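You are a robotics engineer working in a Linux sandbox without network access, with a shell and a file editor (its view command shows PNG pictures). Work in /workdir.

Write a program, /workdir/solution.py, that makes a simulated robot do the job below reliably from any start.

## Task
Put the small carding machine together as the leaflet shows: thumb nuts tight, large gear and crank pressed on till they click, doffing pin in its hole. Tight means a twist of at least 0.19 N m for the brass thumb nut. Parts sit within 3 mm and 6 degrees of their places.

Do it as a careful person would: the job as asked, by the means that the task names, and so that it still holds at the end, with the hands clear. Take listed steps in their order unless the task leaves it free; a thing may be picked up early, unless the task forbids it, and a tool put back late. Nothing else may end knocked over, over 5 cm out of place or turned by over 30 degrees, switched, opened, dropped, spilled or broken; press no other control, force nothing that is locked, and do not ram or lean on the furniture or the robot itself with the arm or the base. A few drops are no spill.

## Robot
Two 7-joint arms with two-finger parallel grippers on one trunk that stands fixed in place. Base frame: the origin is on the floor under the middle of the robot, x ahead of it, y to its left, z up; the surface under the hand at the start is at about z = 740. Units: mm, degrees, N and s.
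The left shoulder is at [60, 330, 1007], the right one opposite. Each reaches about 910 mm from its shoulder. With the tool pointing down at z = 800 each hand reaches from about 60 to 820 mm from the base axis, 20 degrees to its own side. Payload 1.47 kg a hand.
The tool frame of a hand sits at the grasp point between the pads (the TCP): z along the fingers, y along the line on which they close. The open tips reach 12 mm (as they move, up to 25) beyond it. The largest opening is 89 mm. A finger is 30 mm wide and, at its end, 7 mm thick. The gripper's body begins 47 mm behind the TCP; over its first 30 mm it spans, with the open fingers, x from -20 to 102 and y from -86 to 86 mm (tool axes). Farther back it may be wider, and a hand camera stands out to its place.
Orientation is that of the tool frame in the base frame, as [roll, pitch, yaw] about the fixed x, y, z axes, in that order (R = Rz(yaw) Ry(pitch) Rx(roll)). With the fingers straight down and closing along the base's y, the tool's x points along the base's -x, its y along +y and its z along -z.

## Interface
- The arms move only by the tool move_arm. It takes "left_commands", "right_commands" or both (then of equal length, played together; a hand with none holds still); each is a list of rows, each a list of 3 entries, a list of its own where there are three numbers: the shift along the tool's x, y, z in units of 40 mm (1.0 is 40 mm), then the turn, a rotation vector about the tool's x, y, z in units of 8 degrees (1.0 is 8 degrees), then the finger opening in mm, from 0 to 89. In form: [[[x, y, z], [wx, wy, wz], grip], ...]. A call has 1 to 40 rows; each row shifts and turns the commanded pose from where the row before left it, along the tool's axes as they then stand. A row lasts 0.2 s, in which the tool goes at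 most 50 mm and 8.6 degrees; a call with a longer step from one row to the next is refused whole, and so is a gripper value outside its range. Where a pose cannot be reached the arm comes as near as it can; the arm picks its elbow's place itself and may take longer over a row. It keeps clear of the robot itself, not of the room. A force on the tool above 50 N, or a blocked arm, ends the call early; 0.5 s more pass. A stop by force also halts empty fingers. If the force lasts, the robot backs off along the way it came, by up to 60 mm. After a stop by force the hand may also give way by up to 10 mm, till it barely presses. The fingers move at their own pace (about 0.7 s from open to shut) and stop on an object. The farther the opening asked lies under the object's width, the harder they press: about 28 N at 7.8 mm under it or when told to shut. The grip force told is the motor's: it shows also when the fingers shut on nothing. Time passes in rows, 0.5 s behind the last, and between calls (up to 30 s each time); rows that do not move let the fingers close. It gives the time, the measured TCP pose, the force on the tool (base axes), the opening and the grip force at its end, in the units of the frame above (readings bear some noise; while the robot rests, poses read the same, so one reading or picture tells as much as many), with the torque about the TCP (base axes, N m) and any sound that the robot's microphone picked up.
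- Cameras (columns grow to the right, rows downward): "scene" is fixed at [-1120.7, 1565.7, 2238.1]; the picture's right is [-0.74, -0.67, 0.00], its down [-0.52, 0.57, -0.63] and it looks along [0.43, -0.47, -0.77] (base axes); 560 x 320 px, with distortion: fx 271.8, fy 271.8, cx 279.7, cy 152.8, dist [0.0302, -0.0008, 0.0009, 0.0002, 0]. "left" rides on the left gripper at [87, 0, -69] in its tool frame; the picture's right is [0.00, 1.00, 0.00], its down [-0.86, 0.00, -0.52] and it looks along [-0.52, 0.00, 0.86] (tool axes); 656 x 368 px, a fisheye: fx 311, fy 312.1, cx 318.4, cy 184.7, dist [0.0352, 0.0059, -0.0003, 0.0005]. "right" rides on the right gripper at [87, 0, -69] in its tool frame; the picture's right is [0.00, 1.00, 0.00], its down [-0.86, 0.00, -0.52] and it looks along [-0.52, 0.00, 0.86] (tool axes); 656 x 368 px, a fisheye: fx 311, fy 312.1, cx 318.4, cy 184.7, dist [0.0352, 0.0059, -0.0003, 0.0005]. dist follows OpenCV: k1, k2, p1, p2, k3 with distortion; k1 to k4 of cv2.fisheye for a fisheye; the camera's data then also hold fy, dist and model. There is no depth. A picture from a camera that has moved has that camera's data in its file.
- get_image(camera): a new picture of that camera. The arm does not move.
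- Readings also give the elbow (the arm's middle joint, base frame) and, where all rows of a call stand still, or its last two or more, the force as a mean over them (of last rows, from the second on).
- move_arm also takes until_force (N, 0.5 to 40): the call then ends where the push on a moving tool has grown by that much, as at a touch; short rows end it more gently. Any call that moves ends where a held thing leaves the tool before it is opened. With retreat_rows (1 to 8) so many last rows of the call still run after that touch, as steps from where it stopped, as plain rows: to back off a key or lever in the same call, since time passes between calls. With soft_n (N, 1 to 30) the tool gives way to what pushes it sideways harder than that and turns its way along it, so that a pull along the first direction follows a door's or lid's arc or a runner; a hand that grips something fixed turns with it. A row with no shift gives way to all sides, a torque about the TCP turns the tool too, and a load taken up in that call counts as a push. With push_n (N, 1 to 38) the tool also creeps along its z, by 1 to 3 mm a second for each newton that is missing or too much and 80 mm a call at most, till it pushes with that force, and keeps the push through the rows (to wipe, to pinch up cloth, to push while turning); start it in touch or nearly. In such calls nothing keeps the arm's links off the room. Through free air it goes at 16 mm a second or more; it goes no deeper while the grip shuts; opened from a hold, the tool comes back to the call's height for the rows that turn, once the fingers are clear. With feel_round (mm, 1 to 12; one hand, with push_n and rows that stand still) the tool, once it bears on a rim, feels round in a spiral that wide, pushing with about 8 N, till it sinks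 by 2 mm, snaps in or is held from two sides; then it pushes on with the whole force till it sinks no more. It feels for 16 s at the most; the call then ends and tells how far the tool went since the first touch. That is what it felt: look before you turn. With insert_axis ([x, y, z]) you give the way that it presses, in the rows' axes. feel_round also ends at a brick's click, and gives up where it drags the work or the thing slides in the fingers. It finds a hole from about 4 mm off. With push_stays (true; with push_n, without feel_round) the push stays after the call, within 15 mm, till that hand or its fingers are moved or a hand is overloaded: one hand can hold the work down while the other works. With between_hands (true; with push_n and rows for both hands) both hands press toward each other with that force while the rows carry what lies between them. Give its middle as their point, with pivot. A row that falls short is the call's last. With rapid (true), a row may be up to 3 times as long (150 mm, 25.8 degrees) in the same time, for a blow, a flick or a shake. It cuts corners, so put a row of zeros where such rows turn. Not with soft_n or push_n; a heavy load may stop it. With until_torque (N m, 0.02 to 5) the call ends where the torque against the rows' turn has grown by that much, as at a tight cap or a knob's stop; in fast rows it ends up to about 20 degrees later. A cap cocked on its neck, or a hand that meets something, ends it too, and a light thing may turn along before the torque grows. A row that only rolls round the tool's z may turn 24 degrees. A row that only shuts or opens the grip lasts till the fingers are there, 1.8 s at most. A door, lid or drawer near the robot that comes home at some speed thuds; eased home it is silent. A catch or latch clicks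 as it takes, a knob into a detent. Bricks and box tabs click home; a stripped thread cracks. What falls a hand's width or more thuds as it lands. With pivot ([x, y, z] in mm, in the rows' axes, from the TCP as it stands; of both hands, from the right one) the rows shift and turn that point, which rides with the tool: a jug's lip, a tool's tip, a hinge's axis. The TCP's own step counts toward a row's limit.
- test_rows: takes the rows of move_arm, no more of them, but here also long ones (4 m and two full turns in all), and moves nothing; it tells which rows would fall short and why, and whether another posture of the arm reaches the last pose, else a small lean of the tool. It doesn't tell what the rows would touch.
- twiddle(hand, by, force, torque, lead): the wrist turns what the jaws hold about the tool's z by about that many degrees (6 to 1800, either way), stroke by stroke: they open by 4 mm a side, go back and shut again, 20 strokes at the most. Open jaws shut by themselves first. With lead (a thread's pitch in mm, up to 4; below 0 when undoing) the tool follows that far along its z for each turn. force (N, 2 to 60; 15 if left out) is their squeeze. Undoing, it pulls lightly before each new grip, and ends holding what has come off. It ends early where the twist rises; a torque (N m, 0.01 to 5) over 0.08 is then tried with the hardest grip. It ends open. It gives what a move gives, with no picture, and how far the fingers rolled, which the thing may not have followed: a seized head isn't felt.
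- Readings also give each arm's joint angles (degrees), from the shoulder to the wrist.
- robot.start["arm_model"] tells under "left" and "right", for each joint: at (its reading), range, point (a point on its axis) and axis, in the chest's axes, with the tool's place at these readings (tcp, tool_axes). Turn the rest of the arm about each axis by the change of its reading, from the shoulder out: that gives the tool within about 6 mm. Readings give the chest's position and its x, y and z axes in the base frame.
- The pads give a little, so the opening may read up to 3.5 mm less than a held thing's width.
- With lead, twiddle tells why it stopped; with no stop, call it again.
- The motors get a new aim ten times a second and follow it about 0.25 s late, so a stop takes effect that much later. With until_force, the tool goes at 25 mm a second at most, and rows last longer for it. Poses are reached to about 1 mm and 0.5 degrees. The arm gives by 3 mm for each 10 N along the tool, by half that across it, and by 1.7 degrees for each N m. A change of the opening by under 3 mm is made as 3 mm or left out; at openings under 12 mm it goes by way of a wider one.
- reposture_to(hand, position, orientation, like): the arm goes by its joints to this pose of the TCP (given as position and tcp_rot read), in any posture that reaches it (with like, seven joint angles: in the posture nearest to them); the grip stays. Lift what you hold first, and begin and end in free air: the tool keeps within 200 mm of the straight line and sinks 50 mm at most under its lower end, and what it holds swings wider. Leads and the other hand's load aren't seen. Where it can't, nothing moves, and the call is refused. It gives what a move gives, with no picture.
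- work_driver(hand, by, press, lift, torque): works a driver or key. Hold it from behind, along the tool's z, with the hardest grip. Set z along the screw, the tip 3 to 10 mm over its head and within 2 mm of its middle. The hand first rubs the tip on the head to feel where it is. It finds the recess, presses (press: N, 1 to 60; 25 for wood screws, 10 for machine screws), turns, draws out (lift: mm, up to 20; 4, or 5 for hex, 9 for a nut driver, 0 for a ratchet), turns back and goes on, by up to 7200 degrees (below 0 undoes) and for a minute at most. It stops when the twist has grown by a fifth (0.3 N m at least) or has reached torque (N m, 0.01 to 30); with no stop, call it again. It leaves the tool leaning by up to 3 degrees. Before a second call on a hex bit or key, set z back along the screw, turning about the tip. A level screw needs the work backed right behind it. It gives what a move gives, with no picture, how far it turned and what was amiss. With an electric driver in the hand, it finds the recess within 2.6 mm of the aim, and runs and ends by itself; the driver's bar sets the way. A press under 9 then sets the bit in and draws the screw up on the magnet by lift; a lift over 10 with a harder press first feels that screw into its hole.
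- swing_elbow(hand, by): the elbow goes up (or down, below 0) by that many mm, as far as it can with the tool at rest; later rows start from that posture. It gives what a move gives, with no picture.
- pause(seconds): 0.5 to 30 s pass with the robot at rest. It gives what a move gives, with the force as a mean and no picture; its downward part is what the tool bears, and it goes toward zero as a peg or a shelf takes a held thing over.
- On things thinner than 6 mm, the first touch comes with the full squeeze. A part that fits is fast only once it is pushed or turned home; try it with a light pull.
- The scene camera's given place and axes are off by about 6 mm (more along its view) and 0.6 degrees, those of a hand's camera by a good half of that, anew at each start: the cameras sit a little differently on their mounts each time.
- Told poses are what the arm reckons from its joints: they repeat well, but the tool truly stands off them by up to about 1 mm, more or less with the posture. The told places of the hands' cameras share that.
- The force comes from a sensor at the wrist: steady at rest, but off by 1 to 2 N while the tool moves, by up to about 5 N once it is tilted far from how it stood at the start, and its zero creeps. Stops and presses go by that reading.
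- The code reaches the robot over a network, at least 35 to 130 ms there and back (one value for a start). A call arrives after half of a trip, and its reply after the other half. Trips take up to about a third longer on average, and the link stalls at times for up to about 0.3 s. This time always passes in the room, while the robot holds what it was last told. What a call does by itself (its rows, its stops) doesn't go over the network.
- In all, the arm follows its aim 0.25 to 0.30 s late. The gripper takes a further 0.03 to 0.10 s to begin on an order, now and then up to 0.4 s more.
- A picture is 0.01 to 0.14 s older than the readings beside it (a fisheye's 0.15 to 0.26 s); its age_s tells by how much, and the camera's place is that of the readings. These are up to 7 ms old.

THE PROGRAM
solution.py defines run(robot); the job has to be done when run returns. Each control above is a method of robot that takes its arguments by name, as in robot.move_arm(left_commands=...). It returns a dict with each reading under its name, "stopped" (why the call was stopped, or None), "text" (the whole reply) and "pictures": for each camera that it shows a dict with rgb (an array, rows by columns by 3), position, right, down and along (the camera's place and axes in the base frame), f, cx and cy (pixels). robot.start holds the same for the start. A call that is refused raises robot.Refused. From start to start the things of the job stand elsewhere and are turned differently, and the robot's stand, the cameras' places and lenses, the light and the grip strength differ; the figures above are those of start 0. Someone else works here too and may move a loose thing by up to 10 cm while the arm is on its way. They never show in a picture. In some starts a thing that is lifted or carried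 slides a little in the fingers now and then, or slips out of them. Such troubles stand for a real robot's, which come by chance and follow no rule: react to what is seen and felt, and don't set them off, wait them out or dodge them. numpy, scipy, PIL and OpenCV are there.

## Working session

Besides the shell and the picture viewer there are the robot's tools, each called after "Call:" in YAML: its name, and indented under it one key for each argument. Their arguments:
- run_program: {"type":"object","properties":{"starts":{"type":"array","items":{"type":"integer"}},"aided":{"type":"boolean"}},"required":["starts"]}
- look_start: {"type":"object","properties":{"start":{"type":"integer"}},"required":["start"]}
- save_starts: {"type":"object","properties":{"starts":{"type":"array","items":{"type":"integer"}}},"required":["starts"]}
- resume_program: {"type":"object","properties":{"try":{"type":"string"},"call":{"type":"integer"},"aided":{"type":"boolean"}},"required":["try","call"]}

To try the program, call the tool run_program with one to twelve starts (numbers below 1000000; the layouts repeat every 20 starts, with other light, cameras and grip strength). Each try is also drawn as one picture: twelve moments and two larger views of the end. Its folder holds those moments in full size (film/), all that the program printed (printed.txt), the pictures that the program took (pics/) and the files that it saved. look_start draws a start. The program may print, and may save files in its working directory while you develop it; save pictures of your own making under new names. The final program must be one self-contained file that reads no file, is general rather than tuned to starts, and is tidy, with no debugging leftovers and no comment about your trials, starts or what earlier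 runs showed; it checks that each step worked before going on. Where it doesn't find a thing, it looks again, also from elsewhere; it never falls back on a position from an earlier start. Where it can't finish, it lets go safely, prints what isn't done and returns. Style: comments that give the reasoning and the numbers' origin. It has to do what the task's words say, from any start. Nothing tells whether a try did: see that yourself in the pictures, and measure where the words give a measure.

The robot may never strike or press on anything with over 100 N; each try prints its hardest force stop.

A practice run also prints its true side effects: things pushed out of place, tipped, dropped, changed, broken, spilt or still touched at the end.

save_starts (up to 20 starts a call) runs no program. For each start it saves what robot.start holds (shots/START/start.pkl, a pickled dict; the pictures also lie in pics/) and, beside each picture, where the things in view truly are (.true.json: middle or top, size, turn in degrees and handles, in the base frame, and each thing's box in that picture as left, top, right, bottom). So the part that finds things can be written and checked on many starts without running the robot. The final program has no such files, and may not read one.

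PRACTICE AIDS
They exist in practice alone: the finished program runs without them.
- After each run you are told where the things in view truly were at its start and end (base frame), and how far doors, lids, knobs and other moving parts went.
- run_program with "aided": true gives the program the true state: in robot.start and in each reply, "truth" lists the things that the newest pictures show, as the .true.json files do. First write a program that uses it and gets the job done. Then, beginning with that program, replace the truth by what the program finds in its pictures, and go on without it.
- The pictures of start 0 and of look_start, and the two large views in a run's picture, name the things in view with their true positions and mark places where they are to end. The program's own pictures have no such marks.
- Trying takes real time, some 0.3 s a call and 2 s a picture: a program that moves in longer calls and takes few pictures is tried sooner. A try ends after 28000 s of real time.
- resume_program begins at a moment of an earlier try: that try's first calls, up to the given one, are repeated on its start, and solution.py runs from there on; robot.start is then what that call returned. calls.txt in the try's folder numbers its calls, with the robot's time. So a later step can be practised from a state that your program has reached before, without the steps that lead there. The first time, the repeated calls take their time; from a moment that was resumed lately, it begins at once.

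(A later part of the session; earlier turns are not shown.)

```bash
cd /workdir && cat src/60_bench.py
```

```text
# ----------------------------------------------------------------------------
# The bench: what stands where, and planning round it. Costs are in points; one
# point is about as bad as tilting a grasp by 15 degrees.
# ----------------------------------------------------------------------------

NEVER = np.inf
STANDOFF = 45  # from here a grasp is approached with the force watched
HOVER = 25  # a part is looked at this far before it can touch its seat
TRAVEL_ROOM = 15
SAG = 0.13  # of a held thing's length: 7 degrees
STEEPEST = 72  # degrees of the tool from upright; beyond, the hand meets the table
JOINT_LIMITS = np.array([165, 108, 180, 176, 165, 165, 166])  # 5 to 10 degrees inside the arm's ranges
JOINT_EASE = np.array([120, 80, 180, 150, 80, 125, 100])  # beyond these the arm starts to swing its elbow

CELL = 2.5  # of the table's plan
REGRASP_COST = 5
FRAME_LIFT = 24  # over the trays' rims, which are 12.5 high
FRAME_PLAY = 2.5  # degrees by which it may end up off the turn that was planned
FRAME_SPARE = 18  # by which the jaws are wider than the frame's bars as they near them
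FOOTPRINT = np.array([(x, y, 0) for x in np.linspace(-160, 160, 33) for y in np.linspace(-70, 70, 15)
                      if abs(x) == 160 or abs(y) == 70])  # the frame's outline

Move = collections.namedtuple("Move", "arm grasp opening goal")


def cheapest(options, further):
    """Of (cost, option) pairs, the option that is cheapest with its further cost added, and that total."""
    best, least = None, NEVER
    for cost, option in sorted(options, key=lambda pair: pair[0]):
        if cost >= least:
            break
        cost += further(option)
        if cost < least:
            best, least = option, cost
    return best, least


def tightness(room):
    return NEVER if room < 0.5 else 0.7 * max(0, 5 - room)


def smooth(postures):
    """A jump in a joint's angle from one posture to the next would be a pass through its stop."""
    return np.abs(np.diff(postures.joints, axis=0)).max(initial=0) < 180


def overturns(arm, A, B):
    """Whether the forearm's roll has its stop between two poses, so that the wrist has to flip over on the way."""
    return np.abs(arm.posture(A).joints[..., 4] - arm.posture(B).joints[..., 4]) > 180


def twist_cost(arm, grasp, A, B):
    """The cost of carrying the drum from A to B. The pads' friction holds two thirds of its moment about
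    the closing line, so the hand should neither pass through upright nor turn more than it must."""
    lever = unit(inverse(grasp.T)[:3, 3])
    share = max(abs(np.cross(lever, T[2, :3])[1]) for T in arm.path(A, B, 200, 15))
    return NEVER if overturns(arm, A, B) else 60 * max(share - 0.66, 0) + gap(A, B)[1] / 45


def release_width(grasp):
    """Clear of the part, and not under the 12 mm that the jaws can go to directly."""
    return max(grasp.width + 6, 12)


def layings(kind, rest, choice):
    """Those of a choice of grasps with which a thing can be laid in a rest. The hand stays as upright as
    the thing's lean allows, and where a finger would touch the table first, the thing falls the last bit."""
    found = []
    for grasp in choice:
        held = grasp.T if grasp.square is None else grasp.square
        options = rest @ np.array(kind.twins) @ held
        T = options[np.argmin(tilt_of(options).round())]
        on_rim = not kind.period and rest is not kind.flat_rests[0]
        lean = np.clip(tilt_of(T) - 30, 0, 0 if on_rim else kind.lean)
        T = pose(T[:3, 3], turn(unit(np.cross(T[:3, 2], -Z)), lean)[:3, :3] @ T[:3, :3]) if lean else T
        if tilt_of(T) < STEEPEST:
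            lowest = apply(T @ inverse(held), kind.shape.skin)[:, 2].min()
            fall = max(lowest + 2 - apply(T, hand_shape(round(release_width(grasp))).corners)[:, 2].min(), 0)
            if fall < 14:
                found.append(grasp._replace(cost=grasp.cost + tilt_of(T) / 30 + lean / 15 + fall / 4,
                                            final=False, put=inverse(rest) @ moved(T, (fall - lowest) * Z)))
    return found


@functools.cache
def usual_layings(kind, number):
    return layings(kind, kind.flat_rests[number], GRASPS[kind.name])


class Bench:
    def __init__(self, robot):
        self.robot, self.arms = robot, [Arm(robot, "left"), Arm(robot, "right")]
        self.things, self.trays, self.frame, self.room = [], [], None, None
        self.frame_known_to = None  # the arm that has looked at it since it last moved
        self.tried = []  # (arm, tool pose) of the grasps that have been tried in this step

    def others(self, *left_out):
        return [thing for thing in self.things if thing not in left_out]

    def loose(self, name):
        return [thing for thing in self.things if thing.kind.name == name and thing.seat is None]

    def move_frame(self, T):
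        self.frame.T = T
        for thing in self.things:
            if thing.seat is not None:
                thing.T = T @ thing.seat

    def allows(self, arm, posture, lax=0):
        """Whether an arm can take a posture, or each of an array of them. Plans keep well inside its limits, so
        that the moves can be lax about them. Wrist and elbow stand out by about 60 and 120 mm, the other arm's
        shoulder by 200. With the wrist nearly straight, the arm may flip it over."""
        joints, elbow, wrist, reach = posture
        limits = JOINT_LIMITS + np.array([(0,) * 7, (3, 5, 0, 2, 3, 5, 6), (NEVER,) * 7])[lax]
        return ((reach > 165) & (reach < UPPER_ARM + FOREARM - (3 if lax else 7))
                & (np.abs(joints) < limits).all(-1) & (joints[..., 5] > (16, 11, 0)[lax])
                & (np.linalg.norm(wrist - arm.shoulder * (1, -1, 1), axis=-1) > (260 if lax else 290))
                & ((self.room.space(wrist) > 70) & (elbow[..., 1] > self.room.low[1] + 145) | bool(lax)))

    def strain(self, arm, T):
        """The cost of the arm's posture at a pose, or at an array of them."""
        joints, _, _, reach = posture = arm.posture(T)
        across = np.maximum(-arm.outward * T[..., 1, 3] - 80, 0)  # into the other arm's half of the table
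        cost = np.maximum(np.abs(joints) - JOINT_EASE, 0).sum(-1) + np.maximum(reach - 600, 0) + across
        return np.where(self.allows(arm, posture), cost / 20, NEVER)

    def space(self, shape, T, obstacles, enough):
        corners = apply(T, shape.corners if len(shape.boxes) else shape.skin[::7])
        room = min(enough, corners[:, 2].min() - TABLE, self.room.space(corners).min() - 8)
        return room if room < -3 else clearance(shape, T, obstacles, room)

    def hand_room(self, arm, T, opening, obstacles, enough=5):
        hands = [Thing(hand_shape(89), other.T) for other in self.arms if other is not arm]
        room = self.space(hand_shape(round(opening)), T, obstacles + hands, enough)
        for thing in obstacles if abs(room) < 3 else []:
            if np.linalg.norm(thing.middle - T[:3, 3]) < thing.shape.radius + 60:
                room = min(room, thing.shape.distance(apply(inverse(thing.T) @ T, fingertips(round(opening)))).min())
        return room

    def travel_room(self, arm, T):
        """The room for the hand, with what it holds, at T. A held thing may sag, and the hand nods on its way."""
        obstacles = self.others(arm.held)
        room = min(self.hand_room(arm, T, width, obstacles, TRAVEL_ROOM)
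                   for width in {round(arm.width), round(arm.width if arm.held else arm.grip)})
        if not arm.held:
            return room
        sag = SAG * np.linalg.norm(apply(arm.hold, arm.held.shape.corners), axis=1).max()
        return min(room, self.space(arm.held.shape, T @ arm.hold, obstacles, TRAVEL_ROOM + sag) - sag)

    def route(self, arm, goal):
        """Waypoints to the goal, and whether the way is tight. It goes straight if there is room, else over
        the top, and no higher than needed, as what slips should not fall far. The last 70 mm of a descent
        are straight down. From under an overhang, the hand gets out along its fingers or away from the frame;
        from beside a wall, toward the frame."""
        def raised(T, z):
            inward = unit((arm.shoulder - T[:3, 3]) * (1, 1, 0))
            poses = [moved(T, Z * (z - T[2, 3]) + back * inward) for back in (0, 30, 60, 100, -40, -80, -130, 160, 240)]
            return next((P for P in poses if self.strain(arm, P) < NEVER), poses[0])

        def fits(T, tight):
            """Away from its ends, a free way gains its full room."""
            away = [np.linalg.norm((T - end)[:2, 3]) + gap(T, end)[1] for end in (arm.T, goal)]
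            needed = min(*rooms, -1 if min(away) < 20 else NEVER) if tight else (rooms + 0.2 * np.array(away)).min()
            return self.travel_room(arm, T) >= min(needed, TRAVEL_ROOM - 1)

        def escapes(T):
            across, away = self.frame.T[:3, 1], (T - self.frame.T)[:3, 3] * (1, 1, 0)
            return (T, T @ shift(0, 0, -70), moved(T, 50 * across * np.sign(away @ across)),
                    moved(T, 70 * (Z - unit(away))))

        rooms = np.array([self.travel_room(arm, T) - 1.5 for T in (arm.T, goal)])
        for tight, *ends in itertools.product((False, True), escapes(arm.T), escapes(goal)):
            low, high = min(ends[0][2, 3], ends[1][2, 3] + 70), max(T[2, 3] for T in ends)
            for z in [*np.arange(low, high - 15, 50), *high + np.array([0, 30, 60, 100, 150, 210, 280])]:
                via = [ends[0], *[raised(T, z) for T in ends if T[2, 3] < z - 3], ends[1]]
                via = [T for T in via if T is not arm.T and T is not goal]
                poses = [T for A, B in zip([arm.T, *via], [*via, goal]) for T in arm.path(A, B, 15, 8)]
                postures = arm.posture(np.array(poses))
                if (self.allows(arm, postures, 1 + tight).all() and smooth(postures)
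                        and all(fits(T, tight) for T in poses)):
                    return [*via, goal], tight
        raise Trouble(f"no way for the {arm.side} arm")

    def viewpoint(self, arm, point, yaw, height, thing=None, eyes=()):
        """A pose with the tool about so high over a point and the camera looking at it along yaw. If a thing
        is to be seen there, it should be in view, and from another side than from the eyes so far."""
        def blindness(T):
            if thing is None:
                return 0
            camera = T @ arm.mount
            points = apply(thing.T, thing.shape.skin[::1 + len(thing.shape.skin) // 30])
            x, y, z = apply(inverse(camera), points).T
            seen = (np.abs(x) < z) & (np.abs(y) < 0.55 * z)
            for other in Thing(hand_shape(round(arm.grip), whole=False), T), *self.others(thing, *self.trays):
                seen &= ~other.shape.hides(apply(inverse(other.T), points), apply(inverse(other.T), camera[:3, 3]))
            return 12 * (1 - seen.mean()) + sum(max(80 - np.linalg.norm(camera[:3, 3] - eye), 0) / 8 for eye in eyes)

        inward = unit((arm.shoulder - point) * (1, 1, 0))
        options = [(up / 40 + abs(back) / 30 + abs(turned) / 15,
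                    down(*point + back * inward + Z * (height + up), yaw + turned))
                   for up in (0, 30, 60, 100, 150) for back in (0, 40, 80, 130, 200, -40, -80)
                   for turned in (0, -20, 20, -45, 45, -70, 70, -100, 100)]
        T, _ = cheapest(options, lambda T: self.strain(arm, T) + (
            blindness(T) if self.travel_room(arm, T) >= TRAVEL_ROOM else NEVER))
        if T is None:
            raise Trouble(f"the {arm.side} arm finds no place to look from")
        return T

    def plan(self, thing, choice, goals, way, lead, leeway=0):
        """The cheapest move that takes a thing by one of a choice of grasps to one of the goals, which it
        nears by lead from the direction way; and its cost."""
        arms, obstacles = self.arms, self.others(thing)
        choice = [grasp for grasp in choice if tilt_of(thing.T @ grasp.T) < STEEPEST]
        if not choice or not goals:
            return None, NEVER
        picks = thing.T @ np.array([grasp.T for grasp in choice])
        puts = np.array(goals)[:, None] @ np.array([grasp.put for grasp in choice])
        costs = np.array([grasp.cost for grasp in choice]) + (
            tilt_of(picks) + tilt_of(puts) - tilt_of(puts).min(0)) / 30
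        costs = np.array([
            costs + self.bad_luck(arm, picks)
            + np.maximum(self.strain(arm, picks), self.strain(arm, picks @ shift(0, 0, -STANDOFF)))
            + np.maximum(self.strain(arm, puts), self.strain(arm, moved(puts, way * (lead + HOVER)))) for arm in arms])

        known = {}

        def room_cost(arm, opening, poses):
            """Round things have many grasps that come to the same poses of the hand, so these are remembered."""
            key = arm, opening, (np.round(poses, 2) + 0).tobytes()
            if key not in known:
                costs = (tightness(self.hand_room(arm, T, opening, obstacles) + leeway) for T in poses)
                known[key] = NEVER if (first := next(costs)) == NEVER else max(first, *costs)
            return known[key]

        @functools.cache
        def pick_cost(arm, k):
            """The cost of the room round a grasp, and the best opening: 6 mm a side to spare, or else 3."""
            options = [(NEVER, 0)]
            for opening, cost in (choice[k].width + 12, 0), (choice[k].width + 6, 1):
                if clearance(hand_shape(round(opening)), picks[k], [thing], 1) > 0.5:
                    poses = [picks[k] @ shift(0, 0, -back) for back in (0, 20, STANDOFF)]
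                    options.append((cost + room_cost(arm, opening, poses), opening))
            return min(options)

        def further(option):
            a, g, k = option
            T, cost = puts[g, k], pick_cost(arms[a], k)[0]
            if thing.shape is DRUM and cost < NEVER:
                cost += twist_cost(arms[a], choice[k], picks[k], T)
            return cost if cost == NEVER else cost + room_cost(
                arms[a], release_width(choice[k]), [T, moved(T, way * lead / 2), T @ shift(0, 0, -20)])

        best, cost = cheapest(zip(costs[costs < NEVER], np.argwhere(costs < NEVER)), further)
        if best is None:
            return None, NEVER
        a, g, k = best
        return Move(arms[a], choice[k], pick_cost(arms[a], k)[1], goals[g]), cost

    def bad_luck(self, arm, picks):
        """The cost of grasps that are much like ones that have not got the step done."""
        return sum(4 * ((np.linalg.norm((picks - T)[:, :3, 3], axis=1) < 8)
                        & (np.abs((picks * T)[:, :3, :3].sum(1)) > 0.94).all(1)) for who, T in self.tried if who is arm)

    def plan_direct(self, thing, seat):
        """The move that takes a thing to its seat in one grasp, and its cost."""
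        F = self.frame.T
        goals = [F @ pose(seat.way * seat.stop) @ seat.T @ twin for twin in thing.kind.twins]
        choice = [grasp._replace(put=grasp.T) for grasp in GRASPS[seat.name] if grasp.final]
        return self.plan(thing, choice, goals, F[:3, :3] @ seat.way, seat.lead - seat.stop)

    def plan_next(self, thing, seat, stages=2):
        """The next move that gets a thing nearer to its seat, and the cost of all the way there. Where it
        can't well be taken straight there, it is laid on a free place first: the usual way up if that can
        be done, else any way from which it can."""
        best, least = self.plan_direct(thing, seat)
        usual = angle_between(thing.T[2, :3], thing.kind.flat_rests[0][2, :3]) < 10
        for number, rest in enumerate(thing.kind.flat_rests[:None if stages > 1 else stages]):
            if least < (REGRASP_COST + 3 if number == 0 else NEVER):
                break
            goals = self.free_places(thing, rest)
            for _ in range(6):
                move, cost = self.plan(thing, usual_layings(thing.kind, number), goals, Z, 10)
                if move is None or cost + REGRASP_COST >= least:
                    break
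                origin, thing.T = thing.T, move.goal
                cost += REGRASP_COST + self.plan_next(thing, seat, int(stages > 1 and (number > 0 or not usual)))[1]
                thing.T = origin
                if cost < least:
                    best, least = move, cost
                goals = [T for T in goals if np.greater(thing.kind.deviation(T, move.goal), (10, 40)).any()]
        return best, least

    def plan_rescue(self, thing):
        """Where the usual grasps lead nowhere, any pinch will do to bring the thing into the open: best the
        usual way up, at worst as it lies. The hand's shape is on the safe side, so at a pinch it may seem to
        touch by 2 mm."""
        kind, (tools, widths, costs) = thing.kind, pinches(thing)
        costs[self.buried(tools, widths.round() + 6, self.others(thing))] = NEVER
        left = np.flatnonzero(costs < NEVER)
        costs[left] += np.minimum(*(self.strain(arm, tools[left]) + self.bad_luck(arm, tools[left])
                                    for arm in self.arms))
        rooms = {}
        for k in np.argsort(costs)[:min(np.isfinite(costs).sum(), 4000)]:
            hand = hand_shape(round(widths[k] + 6))
            room = self.space(hand, tools[k], self.others(thing), 1)
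            if room > -2 and clearance(hand, tools[k], [thing], 1) > 0.5:
                rooms[k] = room
            if len(rooms) == 600:
                break
        for leeway, rest in itertools.product((0, 2.5), [*kind.flat_rests, kind.grounded(pose(axes=thing.T[:3, :3]))]):
            choice = [Grasp(inverse(thing.T) @ tools[k], widths[k], costs[k], False, give=0.45)
                      for k in rooms if rooms[k] + leeway > 0.5][:100]
            goals = [T for T in self.free_places(thing, rest) if kind.deviation(T, thing.T)[0] > 40]
            move, _ = self.plan(thing, layings(kind, rest, choice), goals, Z, 10, leeway)
            if move:
                return move
        return None

    def plan_drag(self, thing):
        """Where no pinch fits round a thing, the fingertips can still press on it and draw it along, till a part
        of it lies in the open. Gives the arm, its pose on the thing and the shift."""
        def steps(by):
            return np.linspace(0, 1, int(np.linalg.norm(by) / 10) + 2)[:0:-1, None] * by

        def thing_room(by):
            return clearance(thing.shape, moved(thing.T, by + 3 * Z), others, 1)

        def crowding(by):
            points = apply(moved(thing.T, by), thing.shape.skin[::5])
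            return (max(80 - np.percentile(tall(points), 80), 0) / 4 + max(15 - low(points).min(), 0) / 3
                    + max(40 - self.room.inset(points).min(), 0) + np.linalg.norm(by) / 50)

        def further(option):
            arm, T, by = option
            cost = self.strain(arm, moved(T, by))
            free = cost < NEVER and all(self.hand_room(arm, moved(T, step), 0, others, 1) > 0 for step in steps(by))
            return cost if free else NEVER

        others, yaw = self.others(thing), heading(self.frame.T[:3, 0])
        low, tall = (self.distances(thing.middle[2] - TABLE + above, others) for above in (0, 35))
        shifts = [far * turn(Z, yaw + turned)[:3, 0] for turned in range(0, 360, 15) for far in (25, 50, 80, 120, 170)]
        wedged = min(thing_room(0 * Z), 0) - 1
        shifts = [(crowding(by), by) for by in shifts if all(thing_room(step) > wedged for step in steps(by))]
        tools, costs = presses(thing, yaw)
        costs[self.buried(tools, 0 * costs, others)] = NEVER
        best, _ = cheapest([
            (cost + extra, (arm, T, by)) for arm in self.arms
            for T, cost in zip(tools, costs + self.strain(arm, tools) + self.bad_luck(arm, tools))
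            if cost < NEVER and self.hand_room(arm, moved(T, 2 * Z), 0, self.things, 1) > 0.9
            for extra, by in shifts], further)
        if best is None:
            raise Trouble(f"no way was found to grip the {thing.kind.name}")
        return best

    def relief(self, obstacles):
        """How high things stand in the cells of a plan, and a function that gives the cells of points."""
        low = self.room.low - 300
        tops = np.full(np.int32((self.room.high + 300 - low) / CELL), TABLE)

        def cells(points):
            index = np.clip(np.int32((points[..., :2] - low) / CELL), 0, np.array(tops.shape) - 1)
            return index[..., 0], index[..., 1]

        for thing in obstacles:
            points = apply(thing.T, thing.shape.skin)
            np.maximum.at(tops, cells(points), points[:, 2])
        return tops, cells

    def buried(self, tools, openings, obstacles):
        """A quick way to sort out most of many poses: whether a corner of the hand would lie under the relief."""
        tops, cells = self.relief(obstacles)
        tops, under = ndimage.grey_erosion(ndimage.grey_closing(tops, 3), 3), np.zeros(len(tools), bool)
        for opening in set(openings):
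            corners = apply_each(tools[openings == opening], hand_shape(int(opening)).corners)
            under[openings == opening] = (corners[..., 2] < tops[cells(corners)] - 2).any(1)
        return under

    def distances(self, above, obstacles):
        """A function that tells how far points lie, in plan, from whatever stands higher than above."""
        tops, cells = self.relief(obstacles)
        away = cv2.distanceTransform(np.uint8(tops <= TABLE + above), cv2.DIST_L2, 5) * CELL
        return lambda points: away[cells(points)]

    def free_places(self, thing, rest):
        """Poses of a thing on free spots of the table: the nearest to it, and the nearest to the frame.
        The hand's knuckles stand out by 70 mm, so spots that are as far from tall things come first; and
        what is let go may roll, so do those well within the table's edges."""
        if thing.shape is BRUSH and rest[2, 2] > 0.5:  # it topples on its bristles, so it is laid across the rails
            return [self.frame.T @ shift(-62, 0, RAIL_TOP - 13) @ twin for twin in thing.kind.twins]
        away, tall = (self.distances(above, self.others(thing)) for above in (0, 40))
        grid = plan_grid(self.room.low, (740, self.room.high[1]), 20, TABLE).reshape(-1, 3)
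        grid = grid[(away(grid) > 36) & (self.room.inset(grid) > 55) & (self.room.space(grid) > 110)]
        centred = moved(rest, -apply(rest, thing.shape.middle) * (1, 1, 0))
        turned = np.array([turn(Z, yaw) @ centred for yaw in range(0, 360, 30)])
        points = apply_each(turned, thing.shape.skin[::1 + len(thing.shape.skin) // 60]) + grid[:, None, None]
        fits = ((away(points) > 18) & (self.room.inset(points) > 25) & (self.room.space(points) > 25)).all(-1)
        spots = []
        for centre in thing.middle, self.frame.middle:
            wanted = len(spots) + 4
            for k in np.argsort(np.linalg.norm(grid - centre, axis=1) + 8 * np.maximum(75 - tall(grid), 0)
                                + 4 * np.maximum(120 - self.room.inset(grid), 0)):
                if len(spots) < wanted and fits[k].any() and all(np.linalg.norm(grid[k] - grid[j]) > 70 for j in spots):
                    spots.append(k)
        return [moved(T, grid[k]) for k in spots for T in turned[fits[k]]]

    def frame_place(self):
        """Where the frame is best built on: gear side toward the right arm, all studs in easy reach,
        best of the left one, and room on both sides for the hands. At a pinch, a finger's width of it may
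        stand out over the table's edge."""
        right = self.arms[1]
        places = np.array([self.frame.T] + [
            standing(self.room.low[0] + x, y, TABLE, yaw)
            for x in range(150, 300, 10) for y in range(-120, 150, 10) for yaw in np.arange(-5, 15, 2.5)])
        low, tall = (self.distances(above, self.others(self.frame)) for above in (0, 25))
        outline = apply_each(places, FOOTPRINT)
        room, inset = np.minimum(low(outline), self.room.space(outline) - 25).min(1), self.room.inset(outline).min(1)
        beside = apply_each(places, np.array([(x, y, 0) for x in range(-80, 121, 20) for y in (-150, -110, 95)]))
        costs = np.where((room > 12) & (inset > -15), np.maximum(35 - np.minimum(room, inset + 10), 0) / 10, NEVER)
        costs += np.maximum(-inset, 0) / 4 + np.maximum(35 - tall(beside).min(1), 0) / 10
        costs += np.linalg.norm((places - self.frame.T)[:, :3, 3], axis=1) / 200 + (np.arange(len(places)) > 0)
        for x, y in itertools.product(STUDS_X, SIDES):
            by_left, by_right = (self.strain(arm, places @ down(x, y, 160, 150 * arm.outward)) for arm in self.arms)
            costs += np.minimum(np.minimum(by_left, by_right + 4), 40)
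        for seat in SEATS:
            if seat.way[1]:
                costs += np.minimum(self.strain(right, places @ seat.T @ GRASPS[seat.name][0].T), 20) / 4
            elif seat.name == "drum":
                holds, extras = map(np.array, zip(*[(grasp.T, grasp.cost) for grasp in GRASPS["drum"] if grasp.final]))
                for drum, play in itertools.product(self.loose("drum"), (-FRAME_PLAY, FRAME_PLAY)):
                    picks, puts = drum.T @ holds, (places @ turn(Z, play) @ seat.T)[:, None] @ holds
                    carries = extras + self.strain(right, picks) + self.strain(right, puts)
                    costs += np.minimum(np.where(overturns(right, picks, puts), NEVER, carries).min(1), 30) / 2
        return places[np.argmin(costs)]

    def frame_paths(self, goal):
        """Ways for the frame to its goal, lifted over the trays' rims and turning either way round, each
        with its cost. The turn goes on evenly, and dynamic programming finds the shifts that keep it
        clearest of things."""
        cell, half = 10, 32
        tall = self.distances(FRAME_LIFT - 6, self.others(self.frame))
        start, yaw = self.frame.T[:3, 3], heading(self.frame.T[:3, 0])
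        grid = plan_grid(start - cell * half, start + cell * (half + 0.5), cell, TABLE + FRAME_LIFT)
        stride = 0.05 * np.hypot(*np.mgrid[-1:2, -1:2])

        @functools.cache
        def crowding(yaw):
            points = grid[:, :, None] + apply(turn(Z, yaw), FOOTPRINT)
            room = np.minimum.reduce([tall(points), self.room.space(points) - 10, self.room.inset(points) + 50]).min(-1)
            return (np.maximum(35 - room, 0) / 15) ** 2 + 10 * np.maximum(5 - room, 0)

        short = wrap(heading(goal[:3, 0]) - yaw)
        for angle in [short] + [short - 360 * np.sign(short)] * int(abs(short) > 60):
            yaws = yaw + np.r_[np.zeros(12), np.linspace(0, angle, int(abs(angle) / 4) + 2), np.full(25, angle)]
            totals = [np.full(grid.shape[:2], 1e6)]
            totals[0][half, half] = 0
            for value in yaws[1:]:
                totals.append(ndimage.grey_erosion(totals[-1], structure=-stride) + crowding(value))
            cells = [np.clip(np.int32(np.round((goal[:2, 3] - start[:2]) / cell)) + half, 0, 2 * half)]
            for total in totals[-2::-1]:
                i, j = cells[-1]
                around = np.pad(total, 1, constant_values=1e6)[i:i + 3, j:j + 3] + stride
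                cells.append(cells[-1] + np.unravel_index(np.argmin(around), (3, 3)) - 1)
            states = np.array([(*grid[tuple(c)], value) for c, value in zip(cells[::-1], yaws)])
            states = states[np.r_[True, np.diff(states, axis=0).any(1)]]
            states[1:-1] = (states[:-2] + states[1:-1] + states[2:]) / 3
            yield np.array([standing(*state) for state in states]), totals[-1][tuple(cells[0])]

    def plan_carry(self, goal):
        """The frame's path to its goal, and a grasp for each hand. Where the arms would cross on the
        way, the path ends early on a free spot, from which the frame is taken anew."""
        def strain(arm, tools):
            if not smooth(arm.posture(tools)):
                return NEVER
            return self.strain(arm, np.r_[tools, moved(tools[[0, -1]], 60 * Z)]).max()

        def further(option):
            path, pair = option
            left, right = (arm.limbs(path @ grasp.T) for arm, grasp in zip(self.arms, pair))
            apart = np.linalg.norm(left[:, None] - right, axis=-1).min() - 117  # the limbs' thickness
            cost = tightness(apart / 10) + sum(strain(arm, path @ grasp.T) for arm, grasp in zip(self.arms, pair))
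            hands = [Thing(hand_shape(round(grasp.width + FRAME_SPARE)), grasp.T) for grasp in pair]
            return cost if cost == NEVER else cost + sum(
                tightness(min(self.space(hand.shape, F @ hand.T, self.others(self.frame), 10) - 5
                              for F in (self.frame.T, *path[::3], moved(path[-1], -FRAME_LIFT * Z)))) for hand in hands)

        low, paths = self.distances(0, self.others(self.frame)), []
        for path, cost in self.frame_paths(goal):
            outlines = apply_each(path, FOOTPRINT)
            free = np.minimum(low(outlines), self.room.inset(outlines) + 10).min(1) > 8
            paths += [(cost + len(path) / 30, path)] + [
                (cost + 40 + gap(path[k], goal)[1] / 10, path[:k + 1])
                for k in range(len(path) // 4, len(path) - 1) if free[k]]
        best, _ = cheapest([(cost, (path, pair)) for cost, path in paths if cost < 100
                            for pair in FRAME_GRASPS + [pair[::-1] for pair in FRAME_GRASPS]], further)
        if best is None:
            raise Trouble("no way was found to turn the frame")
        return best
```

```bash
cd /workdir && cat dev/l.sh; ls runs | tail -20; ls runs/031_start300; grep -n "Trying\|done\|DROP\|drop" runs/031_start300/printed.txt | tail -50
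```

```text
#!/bin/bash
# l.sh RUN FROM TO : log lines between two call numbers, compact
f=$(ls -d /workdir/runs/$1*|head -1)/log.txt
awk -v a=$2 -v b=$3 '{ if (match($0,/^  #[0-9]+/)) n=substr($0,4,RLENGTH-3)+0; if (n>=a && n<=b) print }' $f | sed -e 's/move_ [a-z_]*=/mv/' -e 's/; the commanded pose is now the measured one//' -e 's/ (\(left\|right\) hand)//' -e 's/\.0\b//g' | if [ -z "$4" ]; then sed -e 's/ M \[[^]]*\]//' -e 's/ ely -*[0-9]*//' | grep -v ' image '; else cat; fi | cut -c1-${W:-230}
030_start205
030_start206
030_start209
030_start210
030_start212
030_start216
030_start217
030_start219
031_start300
031_start302
031_start303
031_start304
031_start306
031_start307
031_start311
031_start312
031_start314
031_start316
031_start318
031_start319
calls.txt
film
film.png
log.txt
pics
pics.stream
printed.txt
solution.py
state_1147.pkl
state_1208.pkl
state_1268.pkl
state_1340.pkl
state_136.pkl
state_1398.pkl
state_1460.pkl
state_1516.pkl
state_1550.pkl
state_1587.pkl
state_1624.pkl
state_1641.pkl
state_1749.pkl
state_177.pkl
state_1793.pkl
state_1810.pkl
state_1840.pkl
state_1862.pkl
state_1878.pkl
state_1931.pkl
state_2014.pkl
state_218.pkl
state_256.pkl
state_343.pkl
state_381.pkl
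state_422.pkl
state_500.pkl
state_561.pkl
state_615.pkl
state_654.pkl
state_689.pkl
state_732.pkl
state_777.pkl
state_814.pkl
state_849.pkl
state_88.pkl
state_894.pkl
2:#2014 done 21
```

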